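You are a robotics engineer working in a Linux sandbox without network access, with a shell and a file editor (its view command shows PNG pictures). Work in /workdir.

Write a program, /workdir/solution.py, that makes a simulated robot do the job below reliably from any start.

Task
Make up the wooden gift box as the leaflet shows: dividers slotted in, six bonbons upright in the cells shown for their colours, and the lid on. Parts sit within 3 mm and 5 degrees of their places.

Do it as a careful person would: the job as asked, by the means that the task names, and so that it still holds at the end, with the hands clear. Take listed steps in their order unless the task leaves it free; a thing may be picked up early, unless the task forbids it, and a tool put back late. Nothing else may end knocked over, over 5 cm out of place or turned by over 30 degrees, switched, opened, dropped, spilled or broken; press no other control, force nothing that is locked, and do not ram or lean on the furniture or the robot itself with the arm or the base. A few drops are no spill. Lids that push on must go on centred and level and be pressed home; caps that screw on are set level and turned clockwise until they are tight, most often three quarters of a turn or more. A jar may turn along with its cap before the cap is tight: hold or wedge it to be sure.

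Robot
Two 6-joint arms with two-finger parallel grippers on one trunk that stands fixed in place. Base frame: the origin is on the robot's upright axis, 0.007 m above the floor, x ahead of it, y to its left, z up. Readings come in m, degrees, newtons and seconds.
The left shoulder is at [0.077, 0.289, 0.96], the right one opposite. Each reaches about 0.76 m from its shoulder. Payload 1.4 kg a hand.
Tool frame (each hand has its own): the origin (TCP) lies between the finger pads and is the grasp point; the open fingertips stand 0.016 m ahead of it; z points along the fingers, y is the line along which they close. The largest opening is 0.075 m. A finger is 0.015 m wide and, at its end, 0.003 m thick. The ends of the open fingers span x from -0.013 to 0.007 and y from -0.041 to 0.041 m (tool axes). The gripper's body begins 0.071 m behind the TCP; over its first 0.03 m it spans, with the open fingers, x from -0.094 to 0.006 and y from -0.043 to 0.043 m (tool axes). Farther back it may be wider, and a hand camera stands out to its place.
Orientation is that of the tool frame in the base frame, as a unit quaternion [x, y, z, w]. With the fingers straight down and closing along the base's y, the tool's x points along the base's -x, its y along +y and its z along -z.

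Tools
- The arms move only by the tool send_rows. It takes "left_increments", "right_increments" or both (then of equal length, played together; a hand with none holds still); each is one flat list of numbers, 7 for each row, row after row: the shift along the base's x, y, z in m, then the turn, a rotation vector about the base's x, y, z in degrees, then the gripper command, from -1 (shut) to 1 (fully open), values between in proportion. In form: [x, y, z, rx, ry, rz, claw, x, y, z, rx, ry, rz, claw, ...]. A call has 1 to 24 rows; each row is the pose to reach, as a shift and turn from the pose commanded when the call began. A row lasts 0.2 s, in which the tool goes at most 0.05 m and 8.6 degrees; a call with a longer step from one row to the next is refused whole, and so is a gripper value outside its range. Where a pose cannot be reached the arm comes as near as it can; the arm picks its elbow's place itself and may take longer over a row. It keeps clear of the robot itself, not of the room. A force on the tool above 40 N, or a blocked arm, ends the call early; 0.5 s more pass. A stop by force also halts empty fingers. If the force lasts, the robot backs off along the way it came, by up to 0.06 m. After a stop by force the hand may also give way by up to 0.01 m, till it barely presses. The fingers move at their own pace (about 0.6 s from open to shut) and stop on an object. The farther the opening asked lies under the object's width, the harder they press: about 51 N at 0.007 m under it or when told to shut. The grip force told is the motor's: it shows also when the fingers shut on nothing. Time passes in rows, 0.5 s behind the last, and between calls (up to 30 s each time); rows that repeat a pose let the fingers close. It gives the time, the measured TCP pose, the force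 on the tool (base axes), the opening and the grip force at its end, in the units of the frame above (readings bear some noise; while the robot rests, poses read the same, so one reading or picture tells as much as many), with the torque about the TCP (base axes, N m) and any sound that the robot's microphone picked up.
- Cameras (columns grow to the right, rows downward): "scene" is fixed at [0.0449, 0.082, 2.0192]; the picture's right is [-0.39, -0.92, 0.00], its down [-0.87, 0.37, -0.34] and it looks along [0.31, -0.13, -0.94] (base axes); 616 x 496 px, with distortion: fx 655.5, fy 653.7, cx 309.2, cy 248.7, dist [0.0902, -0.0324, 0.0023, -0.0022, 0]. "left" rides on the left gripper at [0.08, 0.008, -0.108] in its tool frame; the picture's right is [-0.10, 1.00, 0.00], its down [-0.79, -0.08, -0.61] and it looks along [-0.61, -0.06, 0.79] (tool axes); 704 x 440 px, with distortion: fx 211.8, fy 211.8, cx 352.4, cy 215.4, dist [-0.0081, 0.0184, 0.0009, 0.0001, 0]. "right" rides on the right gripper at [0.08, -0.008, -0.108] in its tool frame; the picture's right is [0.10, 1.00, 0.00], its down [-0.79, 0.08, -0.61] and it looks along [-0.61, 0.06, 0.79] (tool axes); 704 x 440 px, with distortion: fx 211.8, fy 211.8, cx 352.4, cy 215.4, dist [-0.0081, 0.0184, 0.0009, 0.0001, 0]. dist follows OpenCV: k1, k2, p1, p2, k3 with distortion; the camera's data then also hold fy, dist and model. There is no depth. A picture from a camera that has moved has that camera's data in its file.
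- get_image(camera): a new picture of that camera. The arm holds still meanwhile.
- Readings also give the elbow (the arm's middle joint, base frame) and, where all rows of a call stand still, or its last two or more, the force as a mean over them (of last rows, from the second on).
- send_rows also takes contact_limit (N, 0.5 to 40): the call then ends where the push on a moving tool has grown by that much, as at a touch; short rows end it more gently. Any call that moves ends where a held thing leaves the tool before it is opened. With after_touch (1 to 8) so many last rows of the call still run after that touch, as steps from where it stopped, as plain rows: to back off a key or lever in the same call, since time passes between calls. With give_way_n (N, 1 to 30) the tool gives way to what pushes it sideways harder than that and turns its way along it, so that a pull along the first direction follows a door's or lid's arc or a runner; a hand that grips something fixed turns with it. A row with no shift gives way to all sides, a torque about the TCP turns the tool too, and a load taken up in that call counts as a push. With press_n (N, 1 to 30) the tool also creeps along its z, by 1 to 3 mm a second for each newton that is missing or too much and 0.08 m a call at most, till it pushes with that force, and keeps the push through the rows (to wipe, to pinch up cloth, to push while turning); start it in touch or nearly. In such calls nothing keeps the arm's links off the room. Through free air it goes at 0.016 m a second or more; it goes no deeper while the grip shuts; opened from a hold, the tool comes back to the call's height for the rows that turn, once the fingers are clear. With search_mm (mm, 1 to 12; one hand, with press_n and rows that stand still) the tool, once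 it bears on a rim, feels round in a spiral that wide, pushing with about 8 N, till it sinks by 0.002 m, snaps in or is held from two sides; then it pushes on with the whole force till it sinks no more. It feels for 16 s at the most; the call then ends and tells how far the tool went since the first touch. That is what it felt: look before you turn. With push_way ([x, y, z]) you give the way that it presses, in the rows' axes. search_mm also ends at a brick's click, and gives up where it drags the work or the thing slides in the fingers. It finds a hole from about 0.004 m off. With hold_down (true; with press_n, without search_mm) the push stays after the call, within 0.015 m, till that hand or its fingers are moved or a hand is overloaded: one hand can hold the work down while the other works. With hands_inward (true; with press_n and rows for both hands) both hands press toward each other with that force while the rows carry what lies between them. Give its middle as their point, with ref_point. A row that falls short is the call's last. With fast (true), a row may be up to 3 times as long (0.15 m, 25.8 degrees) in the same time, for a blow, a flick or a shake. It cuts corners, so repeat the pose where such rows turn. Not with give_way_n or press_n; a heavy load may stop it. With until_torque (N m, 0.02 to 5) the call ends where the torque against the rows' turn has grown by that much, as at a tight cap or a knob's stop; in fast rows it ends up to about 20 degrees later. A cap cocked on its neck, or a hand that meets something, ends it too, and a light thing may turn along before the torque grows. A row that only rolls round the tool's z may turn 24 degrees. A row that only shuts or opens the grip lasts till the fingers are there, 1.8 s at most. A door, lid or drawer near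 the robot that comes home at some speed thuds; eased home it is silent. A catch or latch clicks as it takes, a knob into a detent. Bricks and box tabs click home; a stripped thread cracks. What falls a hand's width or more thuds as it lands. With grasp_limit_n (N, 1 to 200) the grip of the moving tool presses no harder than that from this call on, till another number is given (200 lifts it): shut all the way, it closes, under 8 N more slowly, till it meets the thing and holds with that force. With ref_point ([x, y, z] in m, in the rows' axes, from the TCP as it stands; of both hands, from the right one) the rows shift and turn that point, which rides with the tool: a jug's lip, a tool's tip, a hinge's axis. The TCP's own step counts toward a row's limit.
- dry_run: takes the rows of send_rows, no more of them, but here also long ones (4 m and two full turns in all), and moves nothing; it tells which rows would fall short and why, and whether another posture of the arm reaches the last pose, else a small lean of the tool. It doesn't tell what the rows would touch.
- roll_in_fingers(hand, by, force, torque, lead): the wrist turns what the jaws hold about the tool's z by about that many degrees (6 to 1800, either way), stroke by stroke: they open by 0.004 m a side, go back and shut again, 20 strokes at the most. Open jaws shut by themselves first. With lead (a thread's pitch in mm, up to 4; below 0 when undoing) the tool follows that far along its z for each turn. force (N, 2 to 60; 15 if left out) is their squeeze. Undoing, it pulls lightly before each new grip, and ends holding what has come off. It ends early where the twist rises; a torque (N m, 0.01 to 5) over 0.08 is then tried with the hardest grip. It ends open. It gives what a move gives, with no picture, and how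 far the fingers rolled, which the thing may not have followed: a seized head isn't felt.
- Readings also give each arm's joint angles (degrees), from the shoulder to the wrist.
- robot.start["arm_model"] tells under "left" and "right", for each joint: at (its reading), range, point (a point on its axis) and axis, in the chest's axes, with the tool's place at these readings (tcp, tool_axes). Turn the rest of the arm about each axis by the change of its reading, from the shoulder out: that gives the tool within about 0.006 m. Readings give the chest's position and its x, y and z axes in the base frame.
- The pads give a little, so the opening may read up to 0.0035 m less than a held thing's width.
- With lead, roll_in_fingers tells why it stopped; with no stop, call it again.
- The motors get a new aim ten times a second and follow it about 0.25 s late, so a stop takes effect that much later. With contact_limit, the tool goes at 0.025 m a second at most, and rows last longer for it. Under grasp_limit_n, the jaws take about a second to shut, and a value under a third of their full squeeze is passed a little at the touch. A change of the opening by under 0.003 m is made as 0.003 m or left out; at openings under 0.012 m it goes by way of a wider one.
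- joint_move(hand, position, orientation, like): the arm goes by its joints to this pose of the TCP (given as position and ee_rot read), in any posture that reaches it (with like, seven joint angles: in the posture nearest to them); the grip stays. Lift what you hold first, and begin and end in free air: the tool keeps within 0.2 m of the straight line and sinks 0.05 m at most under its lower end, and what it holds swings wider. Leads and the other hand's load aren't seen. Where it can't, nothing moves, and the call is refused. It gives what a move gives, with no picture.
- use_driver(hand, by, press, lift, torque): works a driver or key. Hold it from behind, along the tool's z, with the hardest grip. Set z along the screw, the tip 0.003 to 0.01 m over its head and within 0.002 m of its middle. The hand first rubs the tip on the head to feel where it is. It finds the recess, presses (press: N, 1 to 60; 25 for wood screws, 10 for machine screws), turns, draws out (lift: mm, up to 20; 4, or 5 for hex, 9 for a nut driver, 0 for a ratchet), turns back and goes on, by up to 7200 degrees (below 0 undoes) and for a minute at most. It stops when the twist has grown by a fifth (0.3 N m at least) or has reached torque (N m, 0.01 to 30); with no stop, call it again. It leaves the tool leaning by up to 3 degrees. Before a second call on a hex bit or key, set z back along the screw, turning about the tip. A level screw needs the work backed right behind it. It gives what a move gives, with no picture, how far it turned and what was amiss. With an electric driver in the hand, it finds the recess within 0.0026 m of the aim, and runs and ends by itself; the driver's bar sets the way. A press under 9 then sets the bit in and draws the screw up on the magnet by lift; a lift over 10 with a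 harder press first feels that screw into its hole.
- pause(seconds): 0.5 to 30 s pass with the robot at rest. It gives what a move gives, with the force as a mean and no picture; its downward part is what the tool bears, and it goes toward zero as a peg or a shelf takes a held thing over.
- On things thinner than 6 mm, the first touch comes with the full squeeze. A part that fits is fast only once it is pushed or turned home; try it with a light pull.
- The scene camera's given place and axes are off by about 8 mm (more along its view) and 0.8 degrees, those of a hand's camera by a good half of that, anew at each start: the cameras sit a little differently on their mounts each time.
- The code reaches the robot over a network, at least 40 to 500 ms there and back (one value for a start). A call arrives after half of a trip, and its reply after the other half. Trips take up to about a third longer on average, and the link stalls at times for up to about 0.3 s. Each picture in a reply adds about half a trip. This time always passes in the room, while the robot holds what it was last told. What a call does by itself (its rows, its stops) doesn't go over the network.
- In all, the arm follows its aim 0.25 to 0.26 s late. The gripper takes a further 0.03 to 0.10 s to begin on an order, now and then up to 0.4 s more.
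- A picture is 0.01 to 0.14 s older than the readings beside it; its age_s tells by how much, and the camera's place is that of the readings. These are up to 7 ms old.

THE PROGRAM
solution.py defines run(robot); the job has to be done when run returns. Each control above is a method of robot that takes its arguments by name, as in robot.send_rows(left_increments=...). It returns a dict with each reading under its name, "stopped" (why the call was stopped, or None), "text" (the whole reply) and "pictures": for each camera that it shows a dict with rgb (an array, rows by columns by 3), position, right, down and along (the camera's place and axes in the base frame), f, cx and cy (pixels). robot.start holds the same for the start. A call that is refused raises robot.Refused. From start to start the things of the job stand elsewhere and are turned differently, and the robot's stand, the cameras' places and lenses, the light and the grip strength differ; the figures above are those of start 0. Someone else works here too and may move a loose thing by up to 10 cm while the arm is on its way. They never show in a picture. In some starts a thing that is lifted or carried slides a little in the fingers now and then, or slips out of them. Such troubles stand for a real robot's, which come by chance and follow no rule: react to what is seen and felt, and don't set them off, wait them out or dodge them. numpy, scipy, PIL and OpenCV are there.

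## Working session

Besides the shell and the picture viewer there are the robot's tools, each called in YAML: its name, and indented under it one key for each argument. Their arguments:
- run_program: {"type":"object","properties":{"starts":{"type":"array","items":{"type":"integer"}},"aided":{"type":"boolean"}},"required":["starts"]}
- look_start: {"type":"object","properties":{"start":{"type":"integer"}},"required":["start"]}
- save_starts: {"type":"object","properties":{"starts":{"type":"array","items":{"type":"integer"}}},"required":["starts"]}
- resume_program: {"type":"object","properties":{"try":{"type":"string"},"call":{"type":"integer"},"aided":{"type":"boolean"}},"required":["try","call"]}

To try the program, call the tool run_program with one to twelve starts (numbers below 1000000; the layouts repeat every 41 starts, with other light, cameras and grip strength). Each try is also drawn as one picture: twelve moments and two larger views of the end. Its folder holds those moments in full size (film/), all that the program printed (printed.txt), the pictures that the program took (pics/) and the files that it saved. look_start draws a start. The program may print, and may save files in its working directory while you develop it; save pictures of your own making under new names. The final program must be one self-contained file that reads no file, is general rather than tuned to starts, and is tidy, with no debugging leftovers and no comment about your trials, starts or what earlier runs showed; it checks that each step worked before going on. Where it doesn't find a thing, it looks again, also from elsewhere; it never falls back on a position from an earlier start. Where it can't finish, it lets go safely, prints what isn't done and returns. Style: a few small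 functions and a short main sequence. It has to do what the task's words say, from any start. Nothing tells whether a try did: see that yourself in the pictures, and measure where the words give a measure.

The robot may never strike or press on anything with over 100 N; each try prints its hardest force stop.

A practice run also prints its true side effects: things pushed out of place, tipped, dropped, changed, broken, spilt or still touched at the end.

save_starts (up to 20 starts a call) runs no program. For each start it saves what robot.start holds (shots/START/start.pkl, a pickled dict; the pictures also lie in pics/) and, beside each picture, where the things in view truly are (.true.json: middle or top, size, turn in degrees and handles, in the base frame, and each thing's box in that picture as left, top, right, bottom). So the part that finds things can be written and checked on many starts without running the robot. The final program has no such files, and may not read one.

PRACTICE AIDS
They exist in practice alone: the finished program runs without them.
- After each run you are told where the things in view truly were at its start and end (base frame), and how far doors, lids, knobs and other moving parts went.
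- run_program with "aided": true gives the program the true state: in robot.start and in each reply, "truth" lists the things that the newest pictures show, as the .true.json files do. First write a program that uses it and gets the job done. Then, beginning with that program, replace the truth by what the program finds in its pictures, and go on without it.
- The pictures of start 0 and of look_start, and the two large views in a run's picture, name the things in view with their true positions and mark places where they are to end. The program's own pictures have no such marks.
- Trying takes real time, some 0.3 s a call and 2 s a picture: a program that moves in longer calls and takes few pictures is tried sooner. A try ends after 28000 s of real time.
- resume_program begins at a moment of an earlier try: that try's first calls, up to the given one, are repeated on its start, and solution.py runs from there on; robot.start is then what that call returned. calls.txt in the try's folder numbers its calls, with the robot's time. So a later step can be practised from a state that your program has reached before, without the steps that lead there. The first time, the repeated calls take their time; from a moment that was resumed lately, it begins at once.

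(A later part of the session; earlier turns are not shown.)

```bash
cd /workdir && cat src/a_geom.py src/b_shapes.py src/c_vision.py
```

```text
"""Make up the bonbon gift box: dividers in, six bonbons in their cells, lid on.

Lengths are in mm, angles in degrees, and a pose is a 4 x 4 matrix. The arms' readings are too
rough for these fits, so each part is steered by the hand's camera: the outlines of the part, of
the box and of the fingers are fitted to its pictures.
"""
from collections import namedtuple
from contextlib import suppress
from copy import copy
from functools import cached_property, partial
from itertools import product

import cv2
import numpy as np
from numpy.linalg import inv, norm
from scipy.optimize import least_squares
from scipy.spatial.transform import Rotation


class Trouble(Exception):
    """A step did not go as planned, but may be tried again."""


class Impossible(Exception):
    """The job cannot be finished."""


# ------------------------------------------------------------------------------------- poses

def pose(position, axes=np.eye(3)):
    position = np.asarray(position, float)
    result = np.zeros(position.shape[:-1] + (4, 4))
    result[..., :3, :3], result[..., :3, 3], result[..., 3, 3] = axes, position, 1
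    return result


def displaced(offsets):
    """The poses for rows of three shifts and a rotation vector."""
    offsets = np.array(offsets, float)
    return pose(offsets[..., :3], Rotation.from_rotvec(offsets[..., 3:], degrees=True).as_matrix())


def offsets_of(frame):
    return np.r_[frame[:3, 3], Rotation.from_matrix(frame[:3, :3]).as_rotvec(degrees=True)]


def shift(x=0, y=0, z=0):
    return pose([x, y, z])


def turn(x=0, y=0, z=0, about=(0, 0, 0)):
    return displaced([*about, x, y, z]) @ pose(-np.array(about))


def moved(frames, points):
    return np.asarray(points, float) @ frames[..., :3, :3].swapaxes(-1, -2) + frames[..., None, :3, 3]


def heading(frame):
    return np.degrees(np.arctan2(-frame[0, 1], frame[1, 1]))


def lean(frame):
    return np.degrees(np.arccos(np.clip(frame[2, 2], -1, 1)))


def levelled(frame):
    return pose(frame[:3, 3]) @ turn(z=heading(frame))


def wrapped(angle):
    return (angle + 180) % 360 - 180


def dot(a, b):
    return (a * b).sum(-1, keepdims=True)


def unit(vectors):
    return vectors / (norm(vectors, axis=-1, keepdims=True) + 1e-9)


def grid(*ranges):
    return np.stack(np.meshgrid(*ranges, indexing="ij"), -1).reshape(-1, len(ranges)).astype(float)


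# ------------------------------------------------------------------------------------ shapes

# Brightness, red over green and green over blue (logarithms, less those of the green table
# top), each with its tolerance.
COLOURS = {
    "table": ((0.0, 0.0, 0.0), (0.8, 0.16, 0.15)),
    "wood": ((0.55, 0.40, 0.24), (1.0, 0.16, 0.34)),
    "slat": ((0.0, 0.68, 0.58), (0.9, 0.20, 0.60)),
    "ribbon": ((-0.1, 1.45, 0.25), (0.8, 0.50, 0.50)),
    "brown": ((-0.93, 0.78, 0.22), (0.9, 0.40, 0.52)),
    "green": ((0.0, 0.02, 0.90), (0.9, 0.17, 0.52)),
    "orange": ((0.25, 0.73, 1.10), (0.85, 0.20, 0.55)),
    "pink": ((0.15, 0.78, -0.27), (0.9, 0.35, 0.22)),
    "purple": ((-0.6, 0.88, -1.13), (1.0, 0.58, 0.68)),
    "white": ((0.5, 0.28, -0.06), (0.75, 0.12, 0.12)),
}
RIM, FLOOR = 40.0, 5.0              # heights in the box
CELL_X, CELL_Y = 44.4, 22.45        # middle of a corner cell
LONG, SHORT, SLAT = 67.5, 42.9, 18.0    # half lengths and height of the dividers
PLUG, LID_TOP = 6.5, 12.5           # heights on the lid
TIP = 16.0                          # from the tool's origin to the fingertips
RACK_TOP, DISH = 17.8, 3.0           # heights of the rack and of the dish's floor
RACK_SLOTS = [shift(x, 0, 12) @ turn(z=90) for x in (-40, 0, 40)]


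def ring(x, y, z):
    corners = [(-x, -y, z), (x, -y, z), (x, y, z), (-x, y, z)]
    return [(corners[i - 1], corners[i]) for i in range(4)]


def cuboid(x, y, low, high):
    posts = [((a, b, low), (a, b, high)) for a in (-x, x) for b in (-y, y)]
    return ring(x, y, low) + ring(x, y, high) + posts


def along(edges, step=2.5, least=4):
    """Points spread over the edges, and the direction of the edge at each."""
    points, ways = [], []
    for start, end in np.array(edges, float):
        count = max(least, int(norm(end - start) / step))
        points.append(np.linspace(start, end, count + 2)[1:-1])
        ways.append(np.tile((end - start) / norm(end - start), (count, 1)))
    return np.vstack(points), np.vstack(ways)


def dots(edges):
    return along(edges, step=16, least=3)[0]


class Solid:
    """A thing made of blocks: its edges, and the spots that show (+) or lack (-) a colour.

    Its frame lies in the middle of its underside, x along its length and z up.
    """

    def __init__(self, blocks, edges, spots, headings=np.arange(0, 180, 12)):
        self.blocks, self.edges = np.array(blocks, float), np.array(edges, float)
        self.spots, self.headings = spots, headings
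        self.points, self.ways = along(edges)

    def hides(self, points, eye):
        """Which of the points lie behind this thing, as seen from the eye."""
        rays = (eye - points)[:, None] + 1e-9
        low = (self.blocks.min(1) + 0.1 - points[:, None]) / rays
        high = (self.blocks.max(1) - 0.1 - points[:, None]) / rays
        enters, leaves = np.minimum(low, high).max(2), np.maximum(low, high).min(2)
        return (np.maximum(enters, 0) < leaves).any(1)

    def outline(self, eye):
        shown = ~self.hides(self.points, eye)
        return self.points[shown], self.ways[shown]

    def hulls(self, eye):
        return [grid(*block.T) for block in self.blocks]


def circle(radius, height, count):
    angles = np.linspace(0, 2 * np.pi, count, endpoint=False)
    return np.c_[radius * np.cos(angles), radius * np.sin(angles), [height] * count]


class Dome:
    """A bonbon: a flattened ball in a brown paper cup, which only a brown one is not told from."""

    headings = np.zeros(1)

    def __init__(self, colour):
        girth = 13.95 if colour in ("purple", "brown") else 14.1    # a dark one looks slimmer
        middle = 13.2 if colour == "brown" else 14.8
        profile = [(girth * np.cos(a), middle + 10.3 * np.sin(a)) for a in np.linspace(0, 1.5, 12)]
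        profile += [(girth + 0.25, 8.1)] + [(13.4, -1.4)] * (colour == "brown")
        self.points = np.vstack([circle(radius, height, 48) for radius, height in profile])
        self.spots = [(colour, np.vstack([circle(11, 14, 12), circle(4, 14, 4)]), 1),
                      (colour, circle(22, 14, 12), -1)]

    def outline(self, eye):
        rays = (self.points - eye) @ np.linalg.svd([eye])[2].T
        hull = cv2.convexHull(np.float32(rays[:, 1:] / rays[:, :1]), returnPoints=False).ravel()
        corners, following = self.points[hull], self.points[np.roll(hull, 1)]
        matt = (corners[:, 2] < 20) | (unit(eye)[2] > 0.75)     # seen from low down, its top gleams
        return (corners + following)[matt] / 2, unit(following - corners)[matt]

    def hulls(self, eye):
        return [np.vstack([self.points, circle(13.6, 0, 24)])]


def box_shape():
    walls = [[(-72, s * 43.4, 0), (72, s * 50.4, RIM)] for s in (-1, 1)]
    walls += [[(s * 64.8, -50.4, 0), (s * 72, 50.4, RIM)] for s in (-1, 1)]
    grooves = [((s * 64.8, y, RIM), (s * 72, y, RIM)) for s in (-1, 1) for y in (-3.7, 3.7)]
    spots = [("wood", dots(ring(68.4, 46.9, RIM)), 1),
             ("wood", dots(ring(78, 56, RIM) + ring(78, 56, 0)), -1),
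             ("ribbon", grid([-8, 8], [-35, -20, 20, 35], [RIM]), -0.5)]
    return Solid(walls + [[(-72, -50.4, 0), (72, 50.4, FLOOR)]],
                 cuboid(72, 50.4, 0.5, RIM) + ring(64.8, 43.4, RIM) + grooves, spots)


def lid_shape():
    blocks = [[(-72, -50.4, PLUG), (72, 50.4, LID_TOP)], [(-23.6, -6.6, LID_TOP), (23.6, 6.6, 28)]]
    ribbon = [((x, -50.4, LID_TOP), (x, 50.4, LID_TOP)) for x in (-17.9, 17.9)]
    spots = [("wood", grid([-66, -48, -30, 30, 48, 66], [-45, -22, 22, 45], [LID_TOP]), 1),
             ("ribbon", grid([-9, 9], [-45, -30, 30, 45], [LID_TOP]), 1),
             ("wood", dots(ring(80, 58, LID_TOP)), -1)]
    return Solid(blocks, cuboid(72, 50.4, PLUG, LID_TOP) + cuboid(23.6, 6.6, LID_TOP, 28) + ribbon,
                 spots)


def divider_shape(half):
    spots = [("slat", dots([((-half, 0, z), (half, 0, z)) for z in (12, 17)]), 1),
             ("slat", dots(ring(half + 10, 12, 12)), -1)]
    return Solid([[(-half, -1.5, 0), (half, 1.5, SLAT)]], cuboid(half, 1.5, 0, SLAT), spots)


def rack_shape(dividers):
    """The rack with these (shape, pose) dividers. Once it is touched they may lean in their slots."""
    blocks, edges = [[(-55, -25, 0), (55, 25, RACK_TOP)]], cuboid(55, 25, 0.3, RACK_TOP)
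    edges += [moved(slot, [(-25, side, 5.8), (25, side, 5.8)])
              for slot in RACK_SLOTS[:3 - len(dividers)] for side in (-1.9, 1.9)]
    spots = [("table", dots(ring(66, 36, 9)), 0.4), ("table", dots(ring(50, 20, RACK_TOP)), -0.7)]
    for shape, slot in dividers:
        blocks.append(moved(slot, shape.blocks[0]))
        edges += [moved(slot, edge) for edge in shape.edges[:4 if len(dividers) < 3 else None]]
    if dividers:
        spots[:0] = [("slat", np.vstack([moved(slot, shape.spots[i][1]) for shape, slot in dividers]), weight)
                     for i, weight in enumerate((1, -0.5))]
    return Solid(blocks, edges, spots, headings=np.arange(0, 360, 10))


def finger_corners(opening, side):
    """The corners of a finger's outline in the tool frame: down its back, up its outer side."""
    corners = np.array([(-33.7, 0.9, -16.1), (-6.7, 0, TIP), (6, 0, TIP), (6, 2.7, TIP),
                        (6.2, 7.4, -11.3), (6.1, 15.7, -31.1)])
    return (corners + [0, opening / 2, 0]) * [1, side, 1]


def gripper_hulls(opening):
    """What the gripper hides from its camera, as convex pieces in the tool frame."""
    hulls = [grid([-94, 6], [-52, 52], [-71, -88]), grid([-60, 6], [-60, 60], [-59, -71])]
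    for side in (-1, 1):
        corners = finger_corners(max(opening, 0), side)
        root = np.array([(-68, 0, -60), (6, 0, -60), (6, 26, -48), (6, 27, -66)]) + [0, opening / 2, 0]
        hulls += [corners[:5], np.vstack([corners[[0, 2, 4, 5]], root * [1, side, 1]])]
    return hulls


BOX, LID = box_shape(), lid_shape()


# ------------------------------------------------------------------------------------ seeing

PATCH = 5


def camera_pose(picture):
    axes = np.c_[picture["right"], picture["down"], picture["along"]]
    return pose(np.array(picture["position"]) * 1000, Rotation.from_matrix(axes).as_matrix())


def blurred(image, sigma):
    return cv2.GaussianBlur(image, (0, 0), sigma)


def sample(image, pixels, method=cv2.INTER_LINEAR):
    """The image's values at these places; zero outside it."""
    flat = pixels.reshape(-1, pixels.shape[-2], 2).astype(np.float32)
    parts = [cv2.remap(image, flat[i:i + 30000], None, method) for i in range(0, len(flat), 30000)]
    return np.concatenate(parts).reshape(pixels.shape[:-1] + image.shape[2:])


def tones_of(rgb):
    red, green, blue = cv2.split(np.log(blurred(np.float32(rgb), 1) + 12))
    return np.dstack([(red + green) / 2, red - green, green - blue])


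def table_tone(pictures):
    """How this camera shows the green table top; other colours are measured against it."""
    some = np.vstack([tones_of(picture["rgb"])[::3, ::3].reshape(-1, 3) for picture in pictures])
    some = some[(some[:, 0] > 3.7) & (some[:, 2] > -0.1) & (some[:, 2] < 0.5)]
    return np.median(some[some[:, 1] < np.percentile(some[:, 1], 4) + 0.14], 0)


class View:
    """A picture, the pose of its camera, and which of its pixels nothing known covers."""

    def __init__(self, picture, camera, cast=0):
        self.picture, self.camera, self.cast = picture, camera, cast
        self.rgb = picture["rgb"].astype(np.float32)
        red, green, blue = cv2.split(self.rgb + 12)
        self.layers = np.dstack([self.rgb, 50 * np.log(2 * red / (green + blue))])
        self.clear = np.zeros(self.rgb.shape[:2], np.float32)
        self.clear[4:-4, 4:-4] = 1
        self.colour_maps = {}

    def pixels(self, frames, points):
        seen = moved(inv(self.camera) @ frames, points)
        depth = np.maximum(seen[..., 2], 1)
        x, y = np.clip(seen[..., 0] / depth, -4, 4), np.clip(seen[..., 1] / depth, -4, 4)
        lens, r = self.picture, x * x + y * y
        k1, k2, p1, p2, k3 = lens.get("dist", np.zeros(5))
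        within = np.minimum(r, 4)
        gain = 1 + within * (k1 + within * (k2 + within * k3))
        u = x * gain + 2 * p1 * x * y + p2 * (r + 2 * x * x)
        v = y * gain + 2 * p2 * x * y + p1 * (r + 2 * y * y)
        return np.stack([u * lens["f"] + lens["cx"], v * lens.get("fy", lens["f"]) + lens["cy"]], -1)

    def eye(self, frame):
        return (inv(frame) @ self.camera)[:3, 3]

    def without(self, frame, hulls):
        """This view, less what these convex pieces of a thing at that pose hide."""
        view = copy(self)
        view.clear, view.colour_maps = self.clear.copy(), {}
        for points in hulls:
            polygon = cv2.convexHull(self.pixels(frame, points).round().astype(np.int32))
            cv2.fillConvexPoly(view.clear, polygon, 0)
            cv2.polylines(view.clear, [polygon], True, 0, 4)
        return view

    def shows(self, pixels):
        return sample(self.clear, pixels) > 0.9

    @cached_property
    def tones(self):
        return np.minimum(tones_of(self.rgb) - self.cast, np.float32([9, 1.5, 1.2]))

    def colour(self, name):
        """From 1 where a pixel has this colour to -1 where it has not; 0 where it is covered."""
        if name not in self.colour_maps:
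            middle, spread = np.float32(COLOURS[name])
            distance = (((self.tones - middle) / spread) ** 2).sum(2)
            self.colour_maps[name] = (2 / (1 + distance ** 3) - 1) * self.clear
        return self.colour_maps[name]

    @cached_property
    def edge_field(self):
        """Strength and direction of the picture's edges, as products of the gradient."""
        smooth = blurred(self.layers, 0.8)
        dx, dy = cv2.Sobel(smooth, -1, 1, 0) / 8, cv2.Sobel(smooth, -1, 0, 1) / 8
        field = np.dstack([(dx * dx).sum(2), 2 * (dx * dy).sum(2), (dy * dy).sum(2)])
        return field / (field[..., :1] + field[..., 2:] + 100)

    def project(self, shape, frame):
        """The shape's visible outline: points, their pixels, and the normals in the picture."""
        points, ways = shape.outline(self.eye(frame))
        pixels = self.pixels(frame, points)
        run = self.pixels(frame, points + ways) - pixels
        normals = run[:, ::-1] * [1, -1] / (norm(run, axis=1, keepdims=True) + 1e-9)
        shown = self.shows(pixels)
        if shown.sum() < max(12, len(shown) / 6):
            raise Trouble("too little of it is in view")
        return points[shown], pixels[shown], normals[shown]

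    def edges_near(self, pixels, normals, reach):
        """How far along each normal the likeliest edge lies, and how strong it is."""
        steps = np.arange(-reach - 1.5, reach + 1.6, 0.5)
        lines = pixels[:, None] + steps[:, None] * normals[:, None]
        beside = (normals[:, ::-1] * [1, -1])[:, None]
        profile = sum(sample(self.layers, lines + k * beside, cv2.INTER_CUBIC) for k in (-1, 0, 1)) / 3
        slope = norm(profile[:, 2:] - profile[:, :-2], axis=2)
        before, here, after, steps = slope[:, :-2], slope[:, 1:-1], slope[:, 2:], steps[2:-2]
        peaks = here * ((here >= before) & (here > after) & self.shows(lines[:, 2:-2]))
        best = np.arange(len(peaks)), (peaks * np.exp(-(steps / reach) ** 2)).argmax(1)
        bend = np.minimum(before[best] - 2 * here[best] + after[best], -1e-3)
        return steps[best[1]] + np.clip((before[best] - after[best]) / bend, -1, 1) / 4, peaks[best]


def colour_score(view, shape, frames):
    """How well the colours suit the shape at each of these poses, from -1 to 1."""
    total = sum(weight * sample(view.colour(colour), view.pixels(frames, points)).mean(-1)
                for colour, points, weight in shape.spots)
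    return total / sum(abs(weight) for _, _, weight in shape.spots)


def colour_share(view, shape, frame):
    """The share of the shape's visible surface that has its main colour."""
    colour, points, _ = shape.spots[0]
    pixels = view.pixels(frame, points)
    return (sample(view.colour(colour), pixels) > 0).sum() / max(view.shows(pixels).sum(), 1)


def fit(view, shape, guess, freedom, reaches=(5, 3, 2, 1.5), pivot=np.eye(4)):
    """Pull the shape's outline onto the picture's edges: its pose and the share that matches.

    The freedom tells how far it may lie from the guess, along and about the pivot's axes.
    """
    def frames(offsets):
        return guess @ pivot @ displaced(offsets) @ inv(pivot)

    offsets, stiffness = np.zeros(6), 1 / np.square(freedom, dtype=float)
    for reach in reaches:
        points, pixels, normals = view.project(shape, frames(offsets))
        gaps, strength = view.edges_near(pixels, normals, reach)
        nudged = view.pixels(frames(offsets + 0.01 * np.eye(6)), points)
        slopes = ((nudged - pixels) * normals).sum(2).T / 0.01
        trust, step = np.clip((strength - 4) / 25, 0, 1), np.zeros(6)
        for scale in (reach / 2, reach / 3, reach / 4, reach / 5):
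            weights = trust / (1 + ((gaps - slopes @ step) / scale) ** 2) * 4
            step = np.linalg.solve(slopes.T * weights @ slopes + np.diag(stiffness),
                                   slopes.T * weights @ gaps - stiffness * offsets)
        offsets += step
    return frames(offsets), np.mean((abs(gaps - slopes @ step) < 0.7) & (strength > 6))


def home_in(view, shape, guess):
    """The pose near the guess that colours and edges support best, found on ever finer grids."""
    turning = len(shape.headings) > 1
    for step, count in ((6, 4), (2, 2)):
        points, _, normals = view.project(shape, guess)
        points, (nx, ny) = points[::2], normals[::2].T
        eye = view.eye(guess)
        pixel = norm(eye) / view.picture["f"]
        across = np.arange(-count, count + 1) * step * min(pixel, 1.0)
        turns = np.arange(-2, 3) * step / 2 if turning else [0]
        offsets = grid(across, across, np.array([-1, 0, 1]) * step * 0.008, [0], [0], turns)
        offsets[:, :3] = offsets[:, :3] * [1, 1, 0] + offsets[:, 2:3] * eye
        frames = guess @ displaced(offsets)
        field = blurred(view.edge_field * view.clear[..., None], step / 2 / max(pixel, 1))
        field = sample(field, view.pixels(frames, points))
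        edges = (field * np.c_[nx * nx, nx * ny, ny * ny]).sum(2).mean(1)
        guess = frames[(2 * edges + colour_score(view, shape, frames)).argmax()]
    return guess


def patches(height):
    """The middles of the squares in which the table is mapped."""
    return grid(np.arange(150, 800, PATCH), np.arange(-450, 550, PATCH), [height]).reshape(650 // PATCH, -1, 3)


def sweep(view, shape, height, area):
    """The likeliest poses of the shape anywhere in this area of the table."""
    colour, points, _ = shape.spots[0]
    pixels = view.pixels(shift(z=points[:, 2].mean()), patches(height))
    hits = np.uint8(sample(cv2.dilate(view.colour(colour), np.ones((3, 3))), pixels) > 0)
    size = 2 * int(norm(points[:, :2], axis=1).min() / PATCH) + 1
    places = patches(height)[cv2.dilate(hits, np.ones((size, size))) & area > 0]
    if not len(places):
        return []
    frames = np.concatenate([pose(places) @ turn(z=angle) for angle in shape.headings])
    scores = np.concatenate([colour_score(view, shape, frames[i:i + 4000])
                             for i in range(0, len(frames), 4000)])
    found = []
    while len(found) < 3 and scores.max() > 0.25:
        found.append(frames[scores.argmax()])
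        apart = norm(frames[:, :2, 3] - found[-1][:2, 3], axis=1)
        scores[(apart < 20) & (frames[:, :3, 0] @ found[-1][:3, 0] > 0.8)] = -1
    return found


def best_match(view, shape, guesses, freedom):
    """The best pose that any of the guesses leads to and its quality; no pose if none is sound."""
    def starts(guess):
        yield guess
        yield home_in(view, shape, guess)
        if isinstance(shape, Solid) and best_quality > 0:   # one side of a wall is like the other
            yield from guess @ pose(circle(4, 0, 8))
            ways = np.array([(1, 0, 0), (0, 1, 0), unit(view.eye(best))])
            yield from levelled(best) @ pose(np.vstack([np.zeros(3), 7 * ways, -7 * ways]))

    best, best_quality = None, 0
    for guess in guesses:
        with suppress(Trouble):
            for start in starts(guess):
                frame, quality = fit(view, shape, start, freedom)
                sound = abs(frame[2, 3] - guess[2, 3]) < 3 * freedom[2] + 0.02 * norm(view.eye(guess))
                sound &= lean(inv(guess) @ frame) < 4 + 2 * freedom[3]
                sound &= colour_share(view, shape, frame) > 0.4 or quality > 0.8 and isinstance(shape, Solid)
                if sound and quality > max(best_quality + 0.02, 0.55):
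                    best, best_quality = frame, quality
                if best_quality > 0.97:
                    return best, best_quality
    return best, best_quality


def find_mount(pictures, listed, opening):
    """Where the camera truly sits on its hand, from the dark fingers in its pictures."""
    view = View({**pictures[0], "rgb": np.max([p["rgb"] for p in pictures], 0)}, listed)
    chains = [finger_corners(opening, side)[::side] for side in (-1, 1)]
    fingers = Solid([[(0, 0, 90), (1, 1, 91)]], [e for c in chains for e in zip(c, c[1:])], [])
    fingers.points, fingers.ways = along(fingers.edges, least=10)
    points, _, normals = view.project(fingers, np.eye(4))
    frames = pose(grid(*[np.arange(-13.5, 14, 1.5)] * 3))
    pixels, light = view.pixels(frames, points), np.log(blurred(view.rgb[..., 1], 1) + 10)
    contrast = sample(light, pixels + 2 * normals) - sample(light, pixels - 2 * normals)
    guess = frames[np.minimum(contrast, 0.6).mean(1).argmax()]
    tool, quality = fit(view, fingers, guess, (5, 5, 5, 0.3, 0.3, 0.3), (3, 2, 1.5))
    if quality < 0.7:
        raise Trouble("a hand's camera does not show its fingers clearly")
    return inv(tool) @ listed
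```

```bash
cd /workdir && cat src/d_arm.py src/e_things.py
```

```text
# -------------------------------------------------------------------------------------- arms

UP = np.array([0.0, 0, 1])
DOWN = turn(y=180)
REACH = 510     # from the shoulder to the wrist's first joint
GENTLY = 1      # newtons of grip on a bonbon
FIRMLY = 4.2    # from a firmer grip the fingers spring far apart when they open
SNUG = 31.2     # the opening that just clears a bonbon


def hand_pose(x, y, z, yaw=0, tilt=0):
    """The tool pose whose fingertips reach down to this point, turned and leaning back."""
    height = z + 6 * abs(np.sin(np.radians(tilt)))
    return shift(x, y, height) @ turn(z=yaw) @ turn(y=-tilt) @ DOWN @ shift(z=-TIP)


def posture(side, tools):
    """A point on each of the arm's six joint axes, and those axes, at these tool poses."""
    x, z = tools[..., :3, 0], tools[..., :3, 2]
    wrist = tools[..., :3, 3] - 43.8 * x - 166.2 * z
    foot = np.broadcast_to([60.0, 300 * side, 960], wrist.shape)
    out = unit((wrist - foot) * [1, 1, 0])
    across = np.cross(UP, out)
    down = unit(z - dot(z, across) * across)
    shoulder, cuff = foot + 20 * out, wrist - 74 * down
    way = unit(cuff - shoulder)
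    span = dot(cuff - shoulder, way)
    ahead = np.minimum((span ** 2 + 264 ** 2 - 252.2 ** 2) / (2 * span), 264)
    elbow = shoulder + ahead * way + np.sqrt(264 ** 2 - ahead ** 2) * np.cross(way, across)
    return ([foot, shoulder, elbow, cuff, wrist, wrist],
            [np.cross(out, across), across, across, across, np.cross(down, across), z])


def slack(side, tools):
    """How far these tool poses lie inside the arm's limits, in mm or degrees."""
    (_, shoulder, elbow, cuff, _, _), (_, across, _, _, _, z) = posture(side, tools)
    down = unit(z - dot(z, across) * across)
    bend = np.arccos(np.clip(dot(unit(cuff - elbow), down), -1, 1))
    roll = np.arctan2(dot(tools[..., :3, 0], across), dot(tools[..., :3, 1], across))
    ahead, _, high = np.split(moved(tools, [(80, 0, -108)])[..., 0, :], 3, -1)
    off_body = np.maximum(ahead - 185, np.minimum(ahead - 140, high - 866))     # of the camera
    return np.concatenate([REACH - norm(cuff - shoulder, axis=-1, keepdims=True), off_body,
                           99 - np.degrees(bend), 112 - abs(np.degrees(roll))], -1).min(-1)


def within_reach(side, tools):
    """These tool poses, drawn in toward the shoulder where the arm is too short for them."""
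    (_, shoulder, _, cuff, _, _), _ = posture(side, tools)
    excess = np.maximum(norm(cuff - shoulder, axis=-1, keepdims=True) - REACH - 2, 0)
    return pose(excess * unit((shoulder - cuff) * [1, 1, 0])) @ tools


def skewing(side, tools, errors):
    """The motion of the tool that these errors of the joints' angles make."""
    motion = np.eye(4)
    for point, axis, error in zip(*posture(side, tools), errors):
        motion = motion @ displaced(np.concatenate([point, axis * error], -1)) @ pose(-point)
    return motion


def eased(count):
    return (1 - np.cos(np.linspace(0, np.pi, int(np.ceil(count * np.pi / 2)) + 2)[1:])) / 2


def straight(start, end, step):
    """Poses from start to end, setting off and arriving gently, at most `step` apart."""
    change = offsets_of(inv(start) @ end)
    shares = eased(max(norm(change[:3]) / step, norm(change[3:]) / min(step / 2, 7)))
    return list(start @ displaced(shares[:, None] * change))


def swing(side, start, end):
    """Poses from start to end that turn the hand the way round that its wrist allows."""
    def values(tool):
        across = posture(side, tool)[1][1]
        facing = np.degrees(np.arctan2(-across[0], across[1]))
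        yaw, *rest = Rotation.from_matrix((tool @ DOWN)[:3, :3]).as_euler("ZYX", degrees=True)
        return np.r_[tool[:3, 3], facing + wrapped(yaw - facing), rest]

    change = values(end) - values(start)
    rows = values(start) + eased(max(norm(change[:3]) / 40, abs(change[3:]).sum() / 7))[:, None] * change
    return list(pose(rows[:, :3], Rotation.from_euler("ZYX", rows[:, 3:], degrees=True).as_matrix()) @ DOWN)


class Hand:
    """One arm with its gripper and camera."""

    def __init__(self, robot, name, side):
        self.robot, self.name, self.side = robot, name, side
        self.errors, self.cast, self.claw, self.spread = np.zeros(6), 0, 1.0, 75
        self.held, self.hold, self.grasp, self.taken_at = None, None, np.eye(4), None
        self.note(robot.start)
        self.command, self.sag = self.reading, np.zeros(3)
        self.mount = inv(self.reading) @ camera_pose(robot.start["pictures"][name])

    def note(self, reply):
        axes = Rotation.from_quat(reply[self.name + "_ee_rot"]).as_matrix()
        self.reading = pose(np.array(reply[self.name + "_position"]) * 1000, axes)
        self.opening = reply[self.name + "_gripper_width"] * 1000
        self.squeeze = reply[self.name + "_grip_force"]

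    @property
    def tool(self):
        return skewing(self.side, self.reading, self.errors) @ self.reading

    def send(self, rows, **limits):
        try:
            reply = self.robot.send_rows(**{self.name + "_increments": np.ravel(rows).tolist()}, **limits)
        except self.robot.Refused as refusal:
            raise Trouble(f"the {self.name} arm refuses to move: {refusal}") from None
        self.note(reply)
        return reply

    def follow(self, path, **limits):
        """Take the tool through these poses, allowing for the joints' errors and their sag."""
        aims = path = np.array(path)
        for _ in range(4):
            aims = inv(skewing(self.side, aims, self.errors)) @ path
        aims = list(within_reach(self.side, pose(-self.sag) @ aims))
        while aims:
            some = np.array_split(aims, (len(aims) + 23) // 24)[0]
            aims = aims[len(some):]
            turns = Rotation.from_matrix((some @ inv(self.command))[:, :3, :3]).as_rotvec(degrees=True)
            rows = np.c_[(some - self.command)[:, :3, 3] / 1000, turns, [self.claw] * len(some)]
            reply = self.send(rows, **limits)
            short = reply["stopped"] or "out of reach" in reply["text"]
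            self.command = self.reading if short else some[-1]
            if reply["stopped"]:
                raise Trouble(f"the {self.name} hand was stopped: {reply['stopped']}")
            if short and aims:
                aims[:1] = straight(self.command, aims[0], 15)

    def allow_for_lag(self, share):
        self.sag += share * np.clip((self.reading - self.command)[:3, 3] - self.sag, -5, 5)

    def glide(self, *targets, step=10, sway=0, **limits):
        """Go straight from target to target, swaying this far to either side on the way."""
        stops = [self.tool, *targets]
        path = [tool for start, end in zip(stops, targets) for tool in straight(start, end, step)]
        path = [tool @ shift(y=sway * np.sin((len(path) - i) * np.pi / 4)) for i, tool in enumerate(path)]
        self.follow(path + stops[-1:], **limits)

    def settle(self, target):
        """Come down on the target from above: the joints' friction then acts alike each time."""
        self.glide(shift(z=7) @ target, target, step=3)
        self.allow_for_lag((0.8, 0.9, 0.55))

    def press(self, force):
        """Push straight down with about this many newtons, and ease off again."""
        with suppress(Trouble):
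            self.glide(shift(z=-20) @ self.tool, step=2, contact_limit=force)
        self.glide(shift(z=-2) @ self.tool)

    def travel(self, target, height):
        """Go to the target, with the tool no lower than this height on the way across."""
        start, end = (shift(z=max(0, height - p[2, 3])) @ p for p in (self.tool, target))
        self.follow(straight(self.tool, start, 15) + swing(self.side, start, end)
                    + straight(end, target, 15) + [target])
        self.allow_for_lag(0.4)

    def grip(self, opening, force=200):
        self.claw = min(opening / 37.5 - 1, 1.0)
        self.send([0, 0, 0, 0, 0, 0, self.claw] * 3, grasp_limit_n=force)

    def close_on(self, thing):
        self.grip(0, GENTLY if thing.round else 200)

    def release(self):
        """Open by the least step that the fingers make, and keep them firmly there."""
        for _ in range(3):
            wanted = self.opening + 2.8
            self.grip(wanted, GENTLY)
            if self.opening > wanted - 0.8:
                break
        self.grip(wanted)
        self.held = None

    def pinch(self):
        """Close on a bonbon from close by, and anew if the grip turns out rather firm."""
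        for _ in range(5):
            self.grip(SNUG)
            self.grip(0, GENTLY)
            if self.squeeze < FIRMLY:
                break

    def is_gripping(self):
        return 0.9 * self.hold.width - 1.9 < self.opening < self.hold.width + 1.2

    def view(self, picture, reading):
        tool = skewing(self.side, reading, self.errors) @ reading
        return View(picture, tool @ self.mount, self.cast).without(tool, gripper_hulls(self.opening))

    def look(self):
        return self.view(self.robot.get_image(camera=self.name)["pictures"][self.name], self.reading)


# ------------------------------------------------------------------------------------ things

Hold = namedtuple("Hold", "spot tool width cost")
Plan = namedtuple("Plan", "hand facing hold way")


class Thing:
    """A thing of the job: where it was last seen, how to hold it, and its seat in the box."""

    def __init__(self, name, shape, holds=(), seat=np.eye(4), insert=None, check=None):
        self.name, self.shape, self.holds, self.seat = name, shape, holds, seat
        self.insert, self.check = insert, check
        self.kind = name.split()[-1]
        self.round = self.kind == "bonbon"
        self.home, self.offset = None, np.eye(4)    # what it stands in, and its pose there
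        self.lost, self.done, self.plan = True, False, None

    @property
    def pose(self):
        return self.home.pose @ self.offset if self.home else self.offset

    def place(self, frame, home=None):
        self.home, self.offset, self.lost = home, inv(home.pose) @ frame if home else frame, False

    def lose(self, near):
        self.home, self.offset, self.lost = None, near, True


def holds(place, yaw, width, best_tilt, tilts, cost=0, roll=0):
    spot = pose(place) @ shift(z=4) @ turn(z=yaw)
    return [Hold(spot, turn(x=roll, about=place) @ hand_pose(*place, yaw, tilt), width,
                 cost + ((tilt - best_tilt) / 10) ** 2) for tilt in tilts]


def strain(hand, tools):
    """A cost that grows as these poses, and the way down to them, near the arm's limits."""
    room = np.minimum(slack(hand.side, tools), slack(hand.side, shift(z=45) @ tools))
    return np.where(room > 0, np.maximum(1 - room / 20, 0) ** 2 * 2, np.inf)


def crowding(thing, frame, hold):
    """A cost for fingers in a bonbon's cell: beside a wall they can open only if they lean off it."""
    if not thing.round:
        return 0
    cell, tool = (frame[:2, 3] / (CELL_X, CELL_Y)).round(), frame @ hold.tool
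    backward, sideways, _ = cell @ tool[:2, :3].round()
    roll = np.sign(tool[2, 1].round(1))
    if sideways and roll != sideways or backward > 0 and lean(tool @ DOWN) > 27:
        return np.inf
    return 2 + 4 * abs(tool[0, 1]) if sideways else abs(roll)


def plans(hands, thing, seats):
    """All ways to take the thing to these seats, each with its costs."""
    facings = [turn(z=angle) for angle in range(0, 360, 15 if thing.round and not thing.home else 180)]
    in_hand = [(hand, hand.hold) for hand in hands if hand.held is thing]
    for hand, hold in in_hand or product([hand for hand in hands if not hand.held], thing.holds):
        tools = thing.pose @ facings @ hold.tool
        costs = strain(hand, tools) + hold.cost + [abs(heading(tool)) / 200 for tool in tools]
        if thing.home:
            costs += [crowding(thing, frame, hold) for frame in thing.offset @ facings]
        for way in [turn(z=angle) for angle in range(0, 360, 90 if thing.round else 180)]:
            cost = (0 if in_hand else costs.min()) + crowding(thing, thing.seat @ way, hold)
            if cost < np.inf:
                tools = seats @ way @ hold.tool
                yield (cost + strain(hand, tools) - slack(hand.side, tools) / 500,
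                       Plan(hand, facings[costs.argmin()], hold, way))


def best_plan(hands, thing, seat):
    cost, plan = min(plans(hands, thing, seat), key=lambda way: way[0], default=(np.inf, None))
    if cost == np.inf:
        raise Impossible(f"no hand can take the {thing.name} to its place")
    return plan


def least_costs(hands, thing, seats):
    return np.min([np.full(len(seats), 100.0)] + [cost for cost, _ in plans(hands, thing, seats)], 0)
```

```bash
cd /workdir && cat src/f_bench.py src/h_main.py
```

```text
# ------------------------------------------------------------------------------ the work place

# Where the left hand looks over the table from (x, y, z, yaw, tilt); the right one mirrors them.
LOOKOUTS = [(320, 300, 930, -30, 5), (400, 200, 890, 25, 15), (440, 60, 890, -15, 20),
            (320, 40, 920, -45, 5), (290, 130, 920, 5, 0)]
PARKED = (300, 420, 930, 0, 5)
RESTING = (20, 20, 3, 0.7, 0.7, 10)


class Bench:
    """The hands, and what is known of the table and the things on it."""

    def __init__(self, robot, parts):
        self.hands = [Hand(robot, "left", 1), Hand(robot, "right", -1)]
        self.parts, self.table, self.mishaps = parts, 740.0, 0
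        self.top = self.bare = None     # maps of the table's top, and of where nothing stands on it
        self.box = Thing("box", BOX, [hold for y in (-46.9, 46.9)
                                      for hold in holds((0, y, RIM - 12), 0, 7, 20, range(0, 46, 5))])
        self.rack = Thing("rack", None)
        for divider, slot in zip(parts, RACK_SLOTS):
            divider.place(slot, self.rack)
        self.shape_rack()

    def shape_rack(self):
        self.rack.shape = rack_shape([(p.shape, p.offset) for p in self.parts if p.home is self.rack])

    def go(self, hand, target, height=76):
        """Take the hand to the target above everything on the table, with the other one aside."""
        for other in self.hands:
            if other is not hand and norm((other.tool - station(other, PARKED))[:3, 3]) > 40:
                other.travel(station(other, PARKED), self.table + 110)
        hand.travel(target, self.table + (90 if hand.held is self.box else height))

    def find(self, view, thing):
        """Note where the view shows the thing; tells whether it does."""
        if thing.home:
            if self.find(view, thing.home) and thing.home is self.rack:
                frame, _ = fit(view, thing.shape, thing.pose, (2, 0.3, 0.1, 6, 0.1, 0.3))
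                thing.offset = thing.offset @ shift(x=(inv(thing.pose) @ frame)[0, 3])
            return not thing.home.lost
        guesses = [levelled(thing.pose)] if abs(thing.pose[2, 3] - self.table) < 20 else []
        frame, quality = best_match(view, thing.shape, guesses, RESTING)
        if quality < 0.8:
            guesses += sweep(view, thing.shape, self.table, self.top)
            frame, quality = best_match(view, thing.shape, guesses, RESTING)
        expected = quality > 0 and norm((frame - thing.pose)[:3, 3]) < 25
        thing.lost = quality < (0.6 if expected else 0.8)
        if not thing.lost:
            turned = heading(inv(frame) @ thing.pose)
            symmetry = 1 if thing.round else 360 if thing is self.rack else 180
            thing.place(frame @ turn(z=symmetry * round(turned / symmetry)))
        return not thing.lost

    def green(self, view):
        """The map of where the view shows the bare table top."""
        return sample(view.colour("table"), view.pixels(np.eye(4), patches(self.table))) > 0.3

    def unobstructed(self, view, hand):
        """The hand's view, less what it holds and the near side of the table behind the robot's stand."""
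        if hand.held:
            frame = hand.tool @ hand.grasp
            view = view.without(frame, hand.held.shape.hulls(view.eye(frame)))
        if view.camera[0, 3] < 200:
            near = patches(self.table)[(self.green(view).sum(1) > 5).argmax(), 0, 0]
            view = view.without(shift(near, view.camera[1, 3], self.table),
                                [grid([-120, 0], range(-150, 151, 50), [0])])
        return view

    def inside(self, view, thing, frame):
        """The view of a thing at this pose in the box, less what stands before it."""
        eye, spot = view.eye(self.box.pose), (inv(self.box.pose) @ frame)[:3, 3]
        walls = [] if thing.shape is LID else list(BOX.blocks[:4])
        hulls = []
        if thing.round:
            walls += [moved(part.seat, part.shape.blocks[0]) for part in self.parts[:3] if part.done]
            hulls += [moved(part.offset, part.shape.points) for part in self.parts if part.round
                      and part.home and norm(eye - part.offset[:3, 3]) < norm(eye - spot) - 10]
        for wall in walls:
            axis, middle = np.ptp(wall, axis=0).argmin(), wall.mean(0)
            if ((eye - middle) * np.sign(middle - spot))[axis] > -4:
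                hulls.append(grid(*wall.T))
        return view.without(self.box.pose, hulls)


def station(hand, values):
    return hand_pose(*np.multiply(values, [1, hand.side, 1, hand.side, 1]))


def calibrate(bench, sightings):
    """Find the joints' errors that make all views agree, with things level and on one table."""
    hands, things, readings, seen = map(np.array, zip(*sightings))
    flat = np.array([not thing.round for thing in things])

    def places(errors):
        frames = readings @ seen
        for hand, own in zip(bench.hands, errors.reshape(2, 6)):
            mine = hands == hand
            frames[mine] = skewing(hand.side, readings, own)[mine] @ frames[mine]
        return frames

    def disagreement(errors):
        frames = places(errors)
        apart = [frames[things == thing, :3, 3] - np.median(frames[things == thing, :3, 3], 0)
                 for thing in dict.fromkeys(things)]
        return np.r_[np.vstack(apart).ravel() / 2.5, np.degrees(frames[flat, :2, 2]).ravel() / 0.7,
                     (frames[flat, 2, 3] - np.median(frames[flat, 2, 3])) / 2,
                     errors / np.tile([1, 1.5, 1.5, 3, 3, 3], 2)]

    errors = least_squares(disagreement, np.zeros(12), loss="soft_l1").x
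    for hand, own in zip(bench.hands, errors.reshape(2, 6)):
        hand.errors = own
    frames = places(errors)
    bench.table = np.median(frames[flat, 2, 3])
    rays = (frames - readings @ [hand.mount for hand in hands])[:, :3, 3]
    frames[~flat, :3, 3] += (rays * (bench.table + DISH - frames[:, 2:3, 3]) / rays[:, 2:])[~flat]
    for thing in dict.fromkeys(things):
        own = frames[things == thing]
        thing.place(levelled(min(own, key=lambda frame: norm(own - frame, axis=(1, 2)).sum())))


def map_table(bench, views):
    """Note where the views show the table's top to be bare, and how far it extends."""
    bench.bare = np.any([bench.green(view) for view in views], 0)
    outlines, _ = cv2.findContours(np.uint8(bench.bare), cv2.RETR_EXTERNAL, cv2.CHAIN_APPROX_SIMPLE)
    bench.top = cv2.fillConvexPoly(np.zeros(bench.bare.shape, np.uint8),
                                   cv2.convexHull(max(outlines, key=cv2.contourArea)), 1)


def survey(bench):
    """Look over the table with both hands: find the things, the bare top and the arms' errors."""
    shots, sightings = [], []
    for hand in bench.hands:
        for lookout in LOOKOUTS:
            bench.go(hand, station(hand, lookout))
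            shots.append((hand, hand.look().picture, hand.reading))
        pictures = [picture for owner, picture, _ in shots if owner is hand]
        hand.mount, hand.cast = find_mount(pictures, hand.mount, hand.opening), table_tone(pictures)
    map_table(bench, [Hand.view(*shot) for shot in shots])
    for hand, picture, reading in shots:
        view = hand.view(picture, reading)
        for thing in [bench.box, bench.rack] + [part for part in bench.parts if not part.home]:
            freedom = (20, 20, 12, 0.1, 0.1, 0.1) if thing.round else (20, 20, 12, 4, 4, 10)
            guesses = sweep(view, thing.shape, bench.table, bench.top)
            frame, quality = best_match(view, thing.shape, guesses, freedom)
            if quality > (0.85 if thing.round else 0.75):
                sightings.append((hand, thing, reading, hand.mount @ inv(view.camera) @ frame))
    if not any(sighting[1] is bench.box for sighting in sightings):
        raise Trouble("the box is nowhere to be seen")
    calibrate(bench, sightings)
    map_table(bench, [Hand.view(*shot) for shot in shots])


def locate(bench, thing):
    """If the thing is not where it was last seen, look for it from one lookout after another."""
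    thing = thing.home or thing
    for hand in sorted(bench.hands, key=lambda hand: norm((hand.tool - thing.pose)[:3, 3])):
        for lookout in LOOKOUTS[::-1]:
            if thing.lost and not hand.held:
                bench.go(hand, station(hand, lookout))
                bench.find(hand.look(), thing)
    if thing.lost:
        raise Impossible(f"the {thing.name} is nowhere to be seen")

# --------------------------------------------------------------------------------------- job

def leaflet():
    """The parts in the order and at the places that the leaflet shows."""
    tilts = range(10, 41, 5)
    parts = [Thing("long divider", divider_shape(LONG),
                   holds((0, 0, 8.5), 0, 3, 18, range(-10, 41, 5)), shift(z=FLOOR), insert_long, check_divider)]
    grips = [hold for tilt in range(0, 41, 5) for hold in holds((11 + tilt / 7, 0, 8.5), 0, 3, 20, [tilt])]
    parts += [Thing("short divider", divider_shape(SHORT), grips, shift(x, 0, FLOOR) @ turn(z=90), insert_short, check_divider)
              for x in (-CELL_X / 2, CELL_X / 2)]
    grips = [hold for roll, tilt in product((-8, 0, 8), tilts)
             for hold in holds((0, 0, 11.8 - tilt / 16), 0, 28.4, 13, [tilt], roll=roll)]
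    for y, row in ((CELL_Y, ("green", "brown", "pink")), (-CELL_Y, ("orange", "white", "purple"))):
        parts += [Thing(colour + " bonbon", Dome(colour), grips, shift(x, y, FLOOR), insert_bonbon, check_bonbon)
                  for x, colour in zip((CELL_X, 0, -CELL_X), row)]
    grips = holds((0, 0, 16), 0, 13.2, 20, tilts) + holds((0, 0, 16), 90, 47.2, 20, range(10, 46, 5), cost=1)
    return parts + [Thing("lid", LID, grips, shift(z=RIM - PLUG), insert_lid, check_lid)]


def run(robot):
    bench = Bench(robot, leaflet())
    try:
        persist(survey, bench)
        persist(make_room, bench)
        *contents, lid = bench.parts
        fill(bench, contents)
        install(bench, lid)
    except (Trouble, Impossible) as reason:
        print(f"Stopping, as {reason}. Not in place:", ", ".join(p.name for p in bench.parts if not p.done))
    stand_clear(bench)
```

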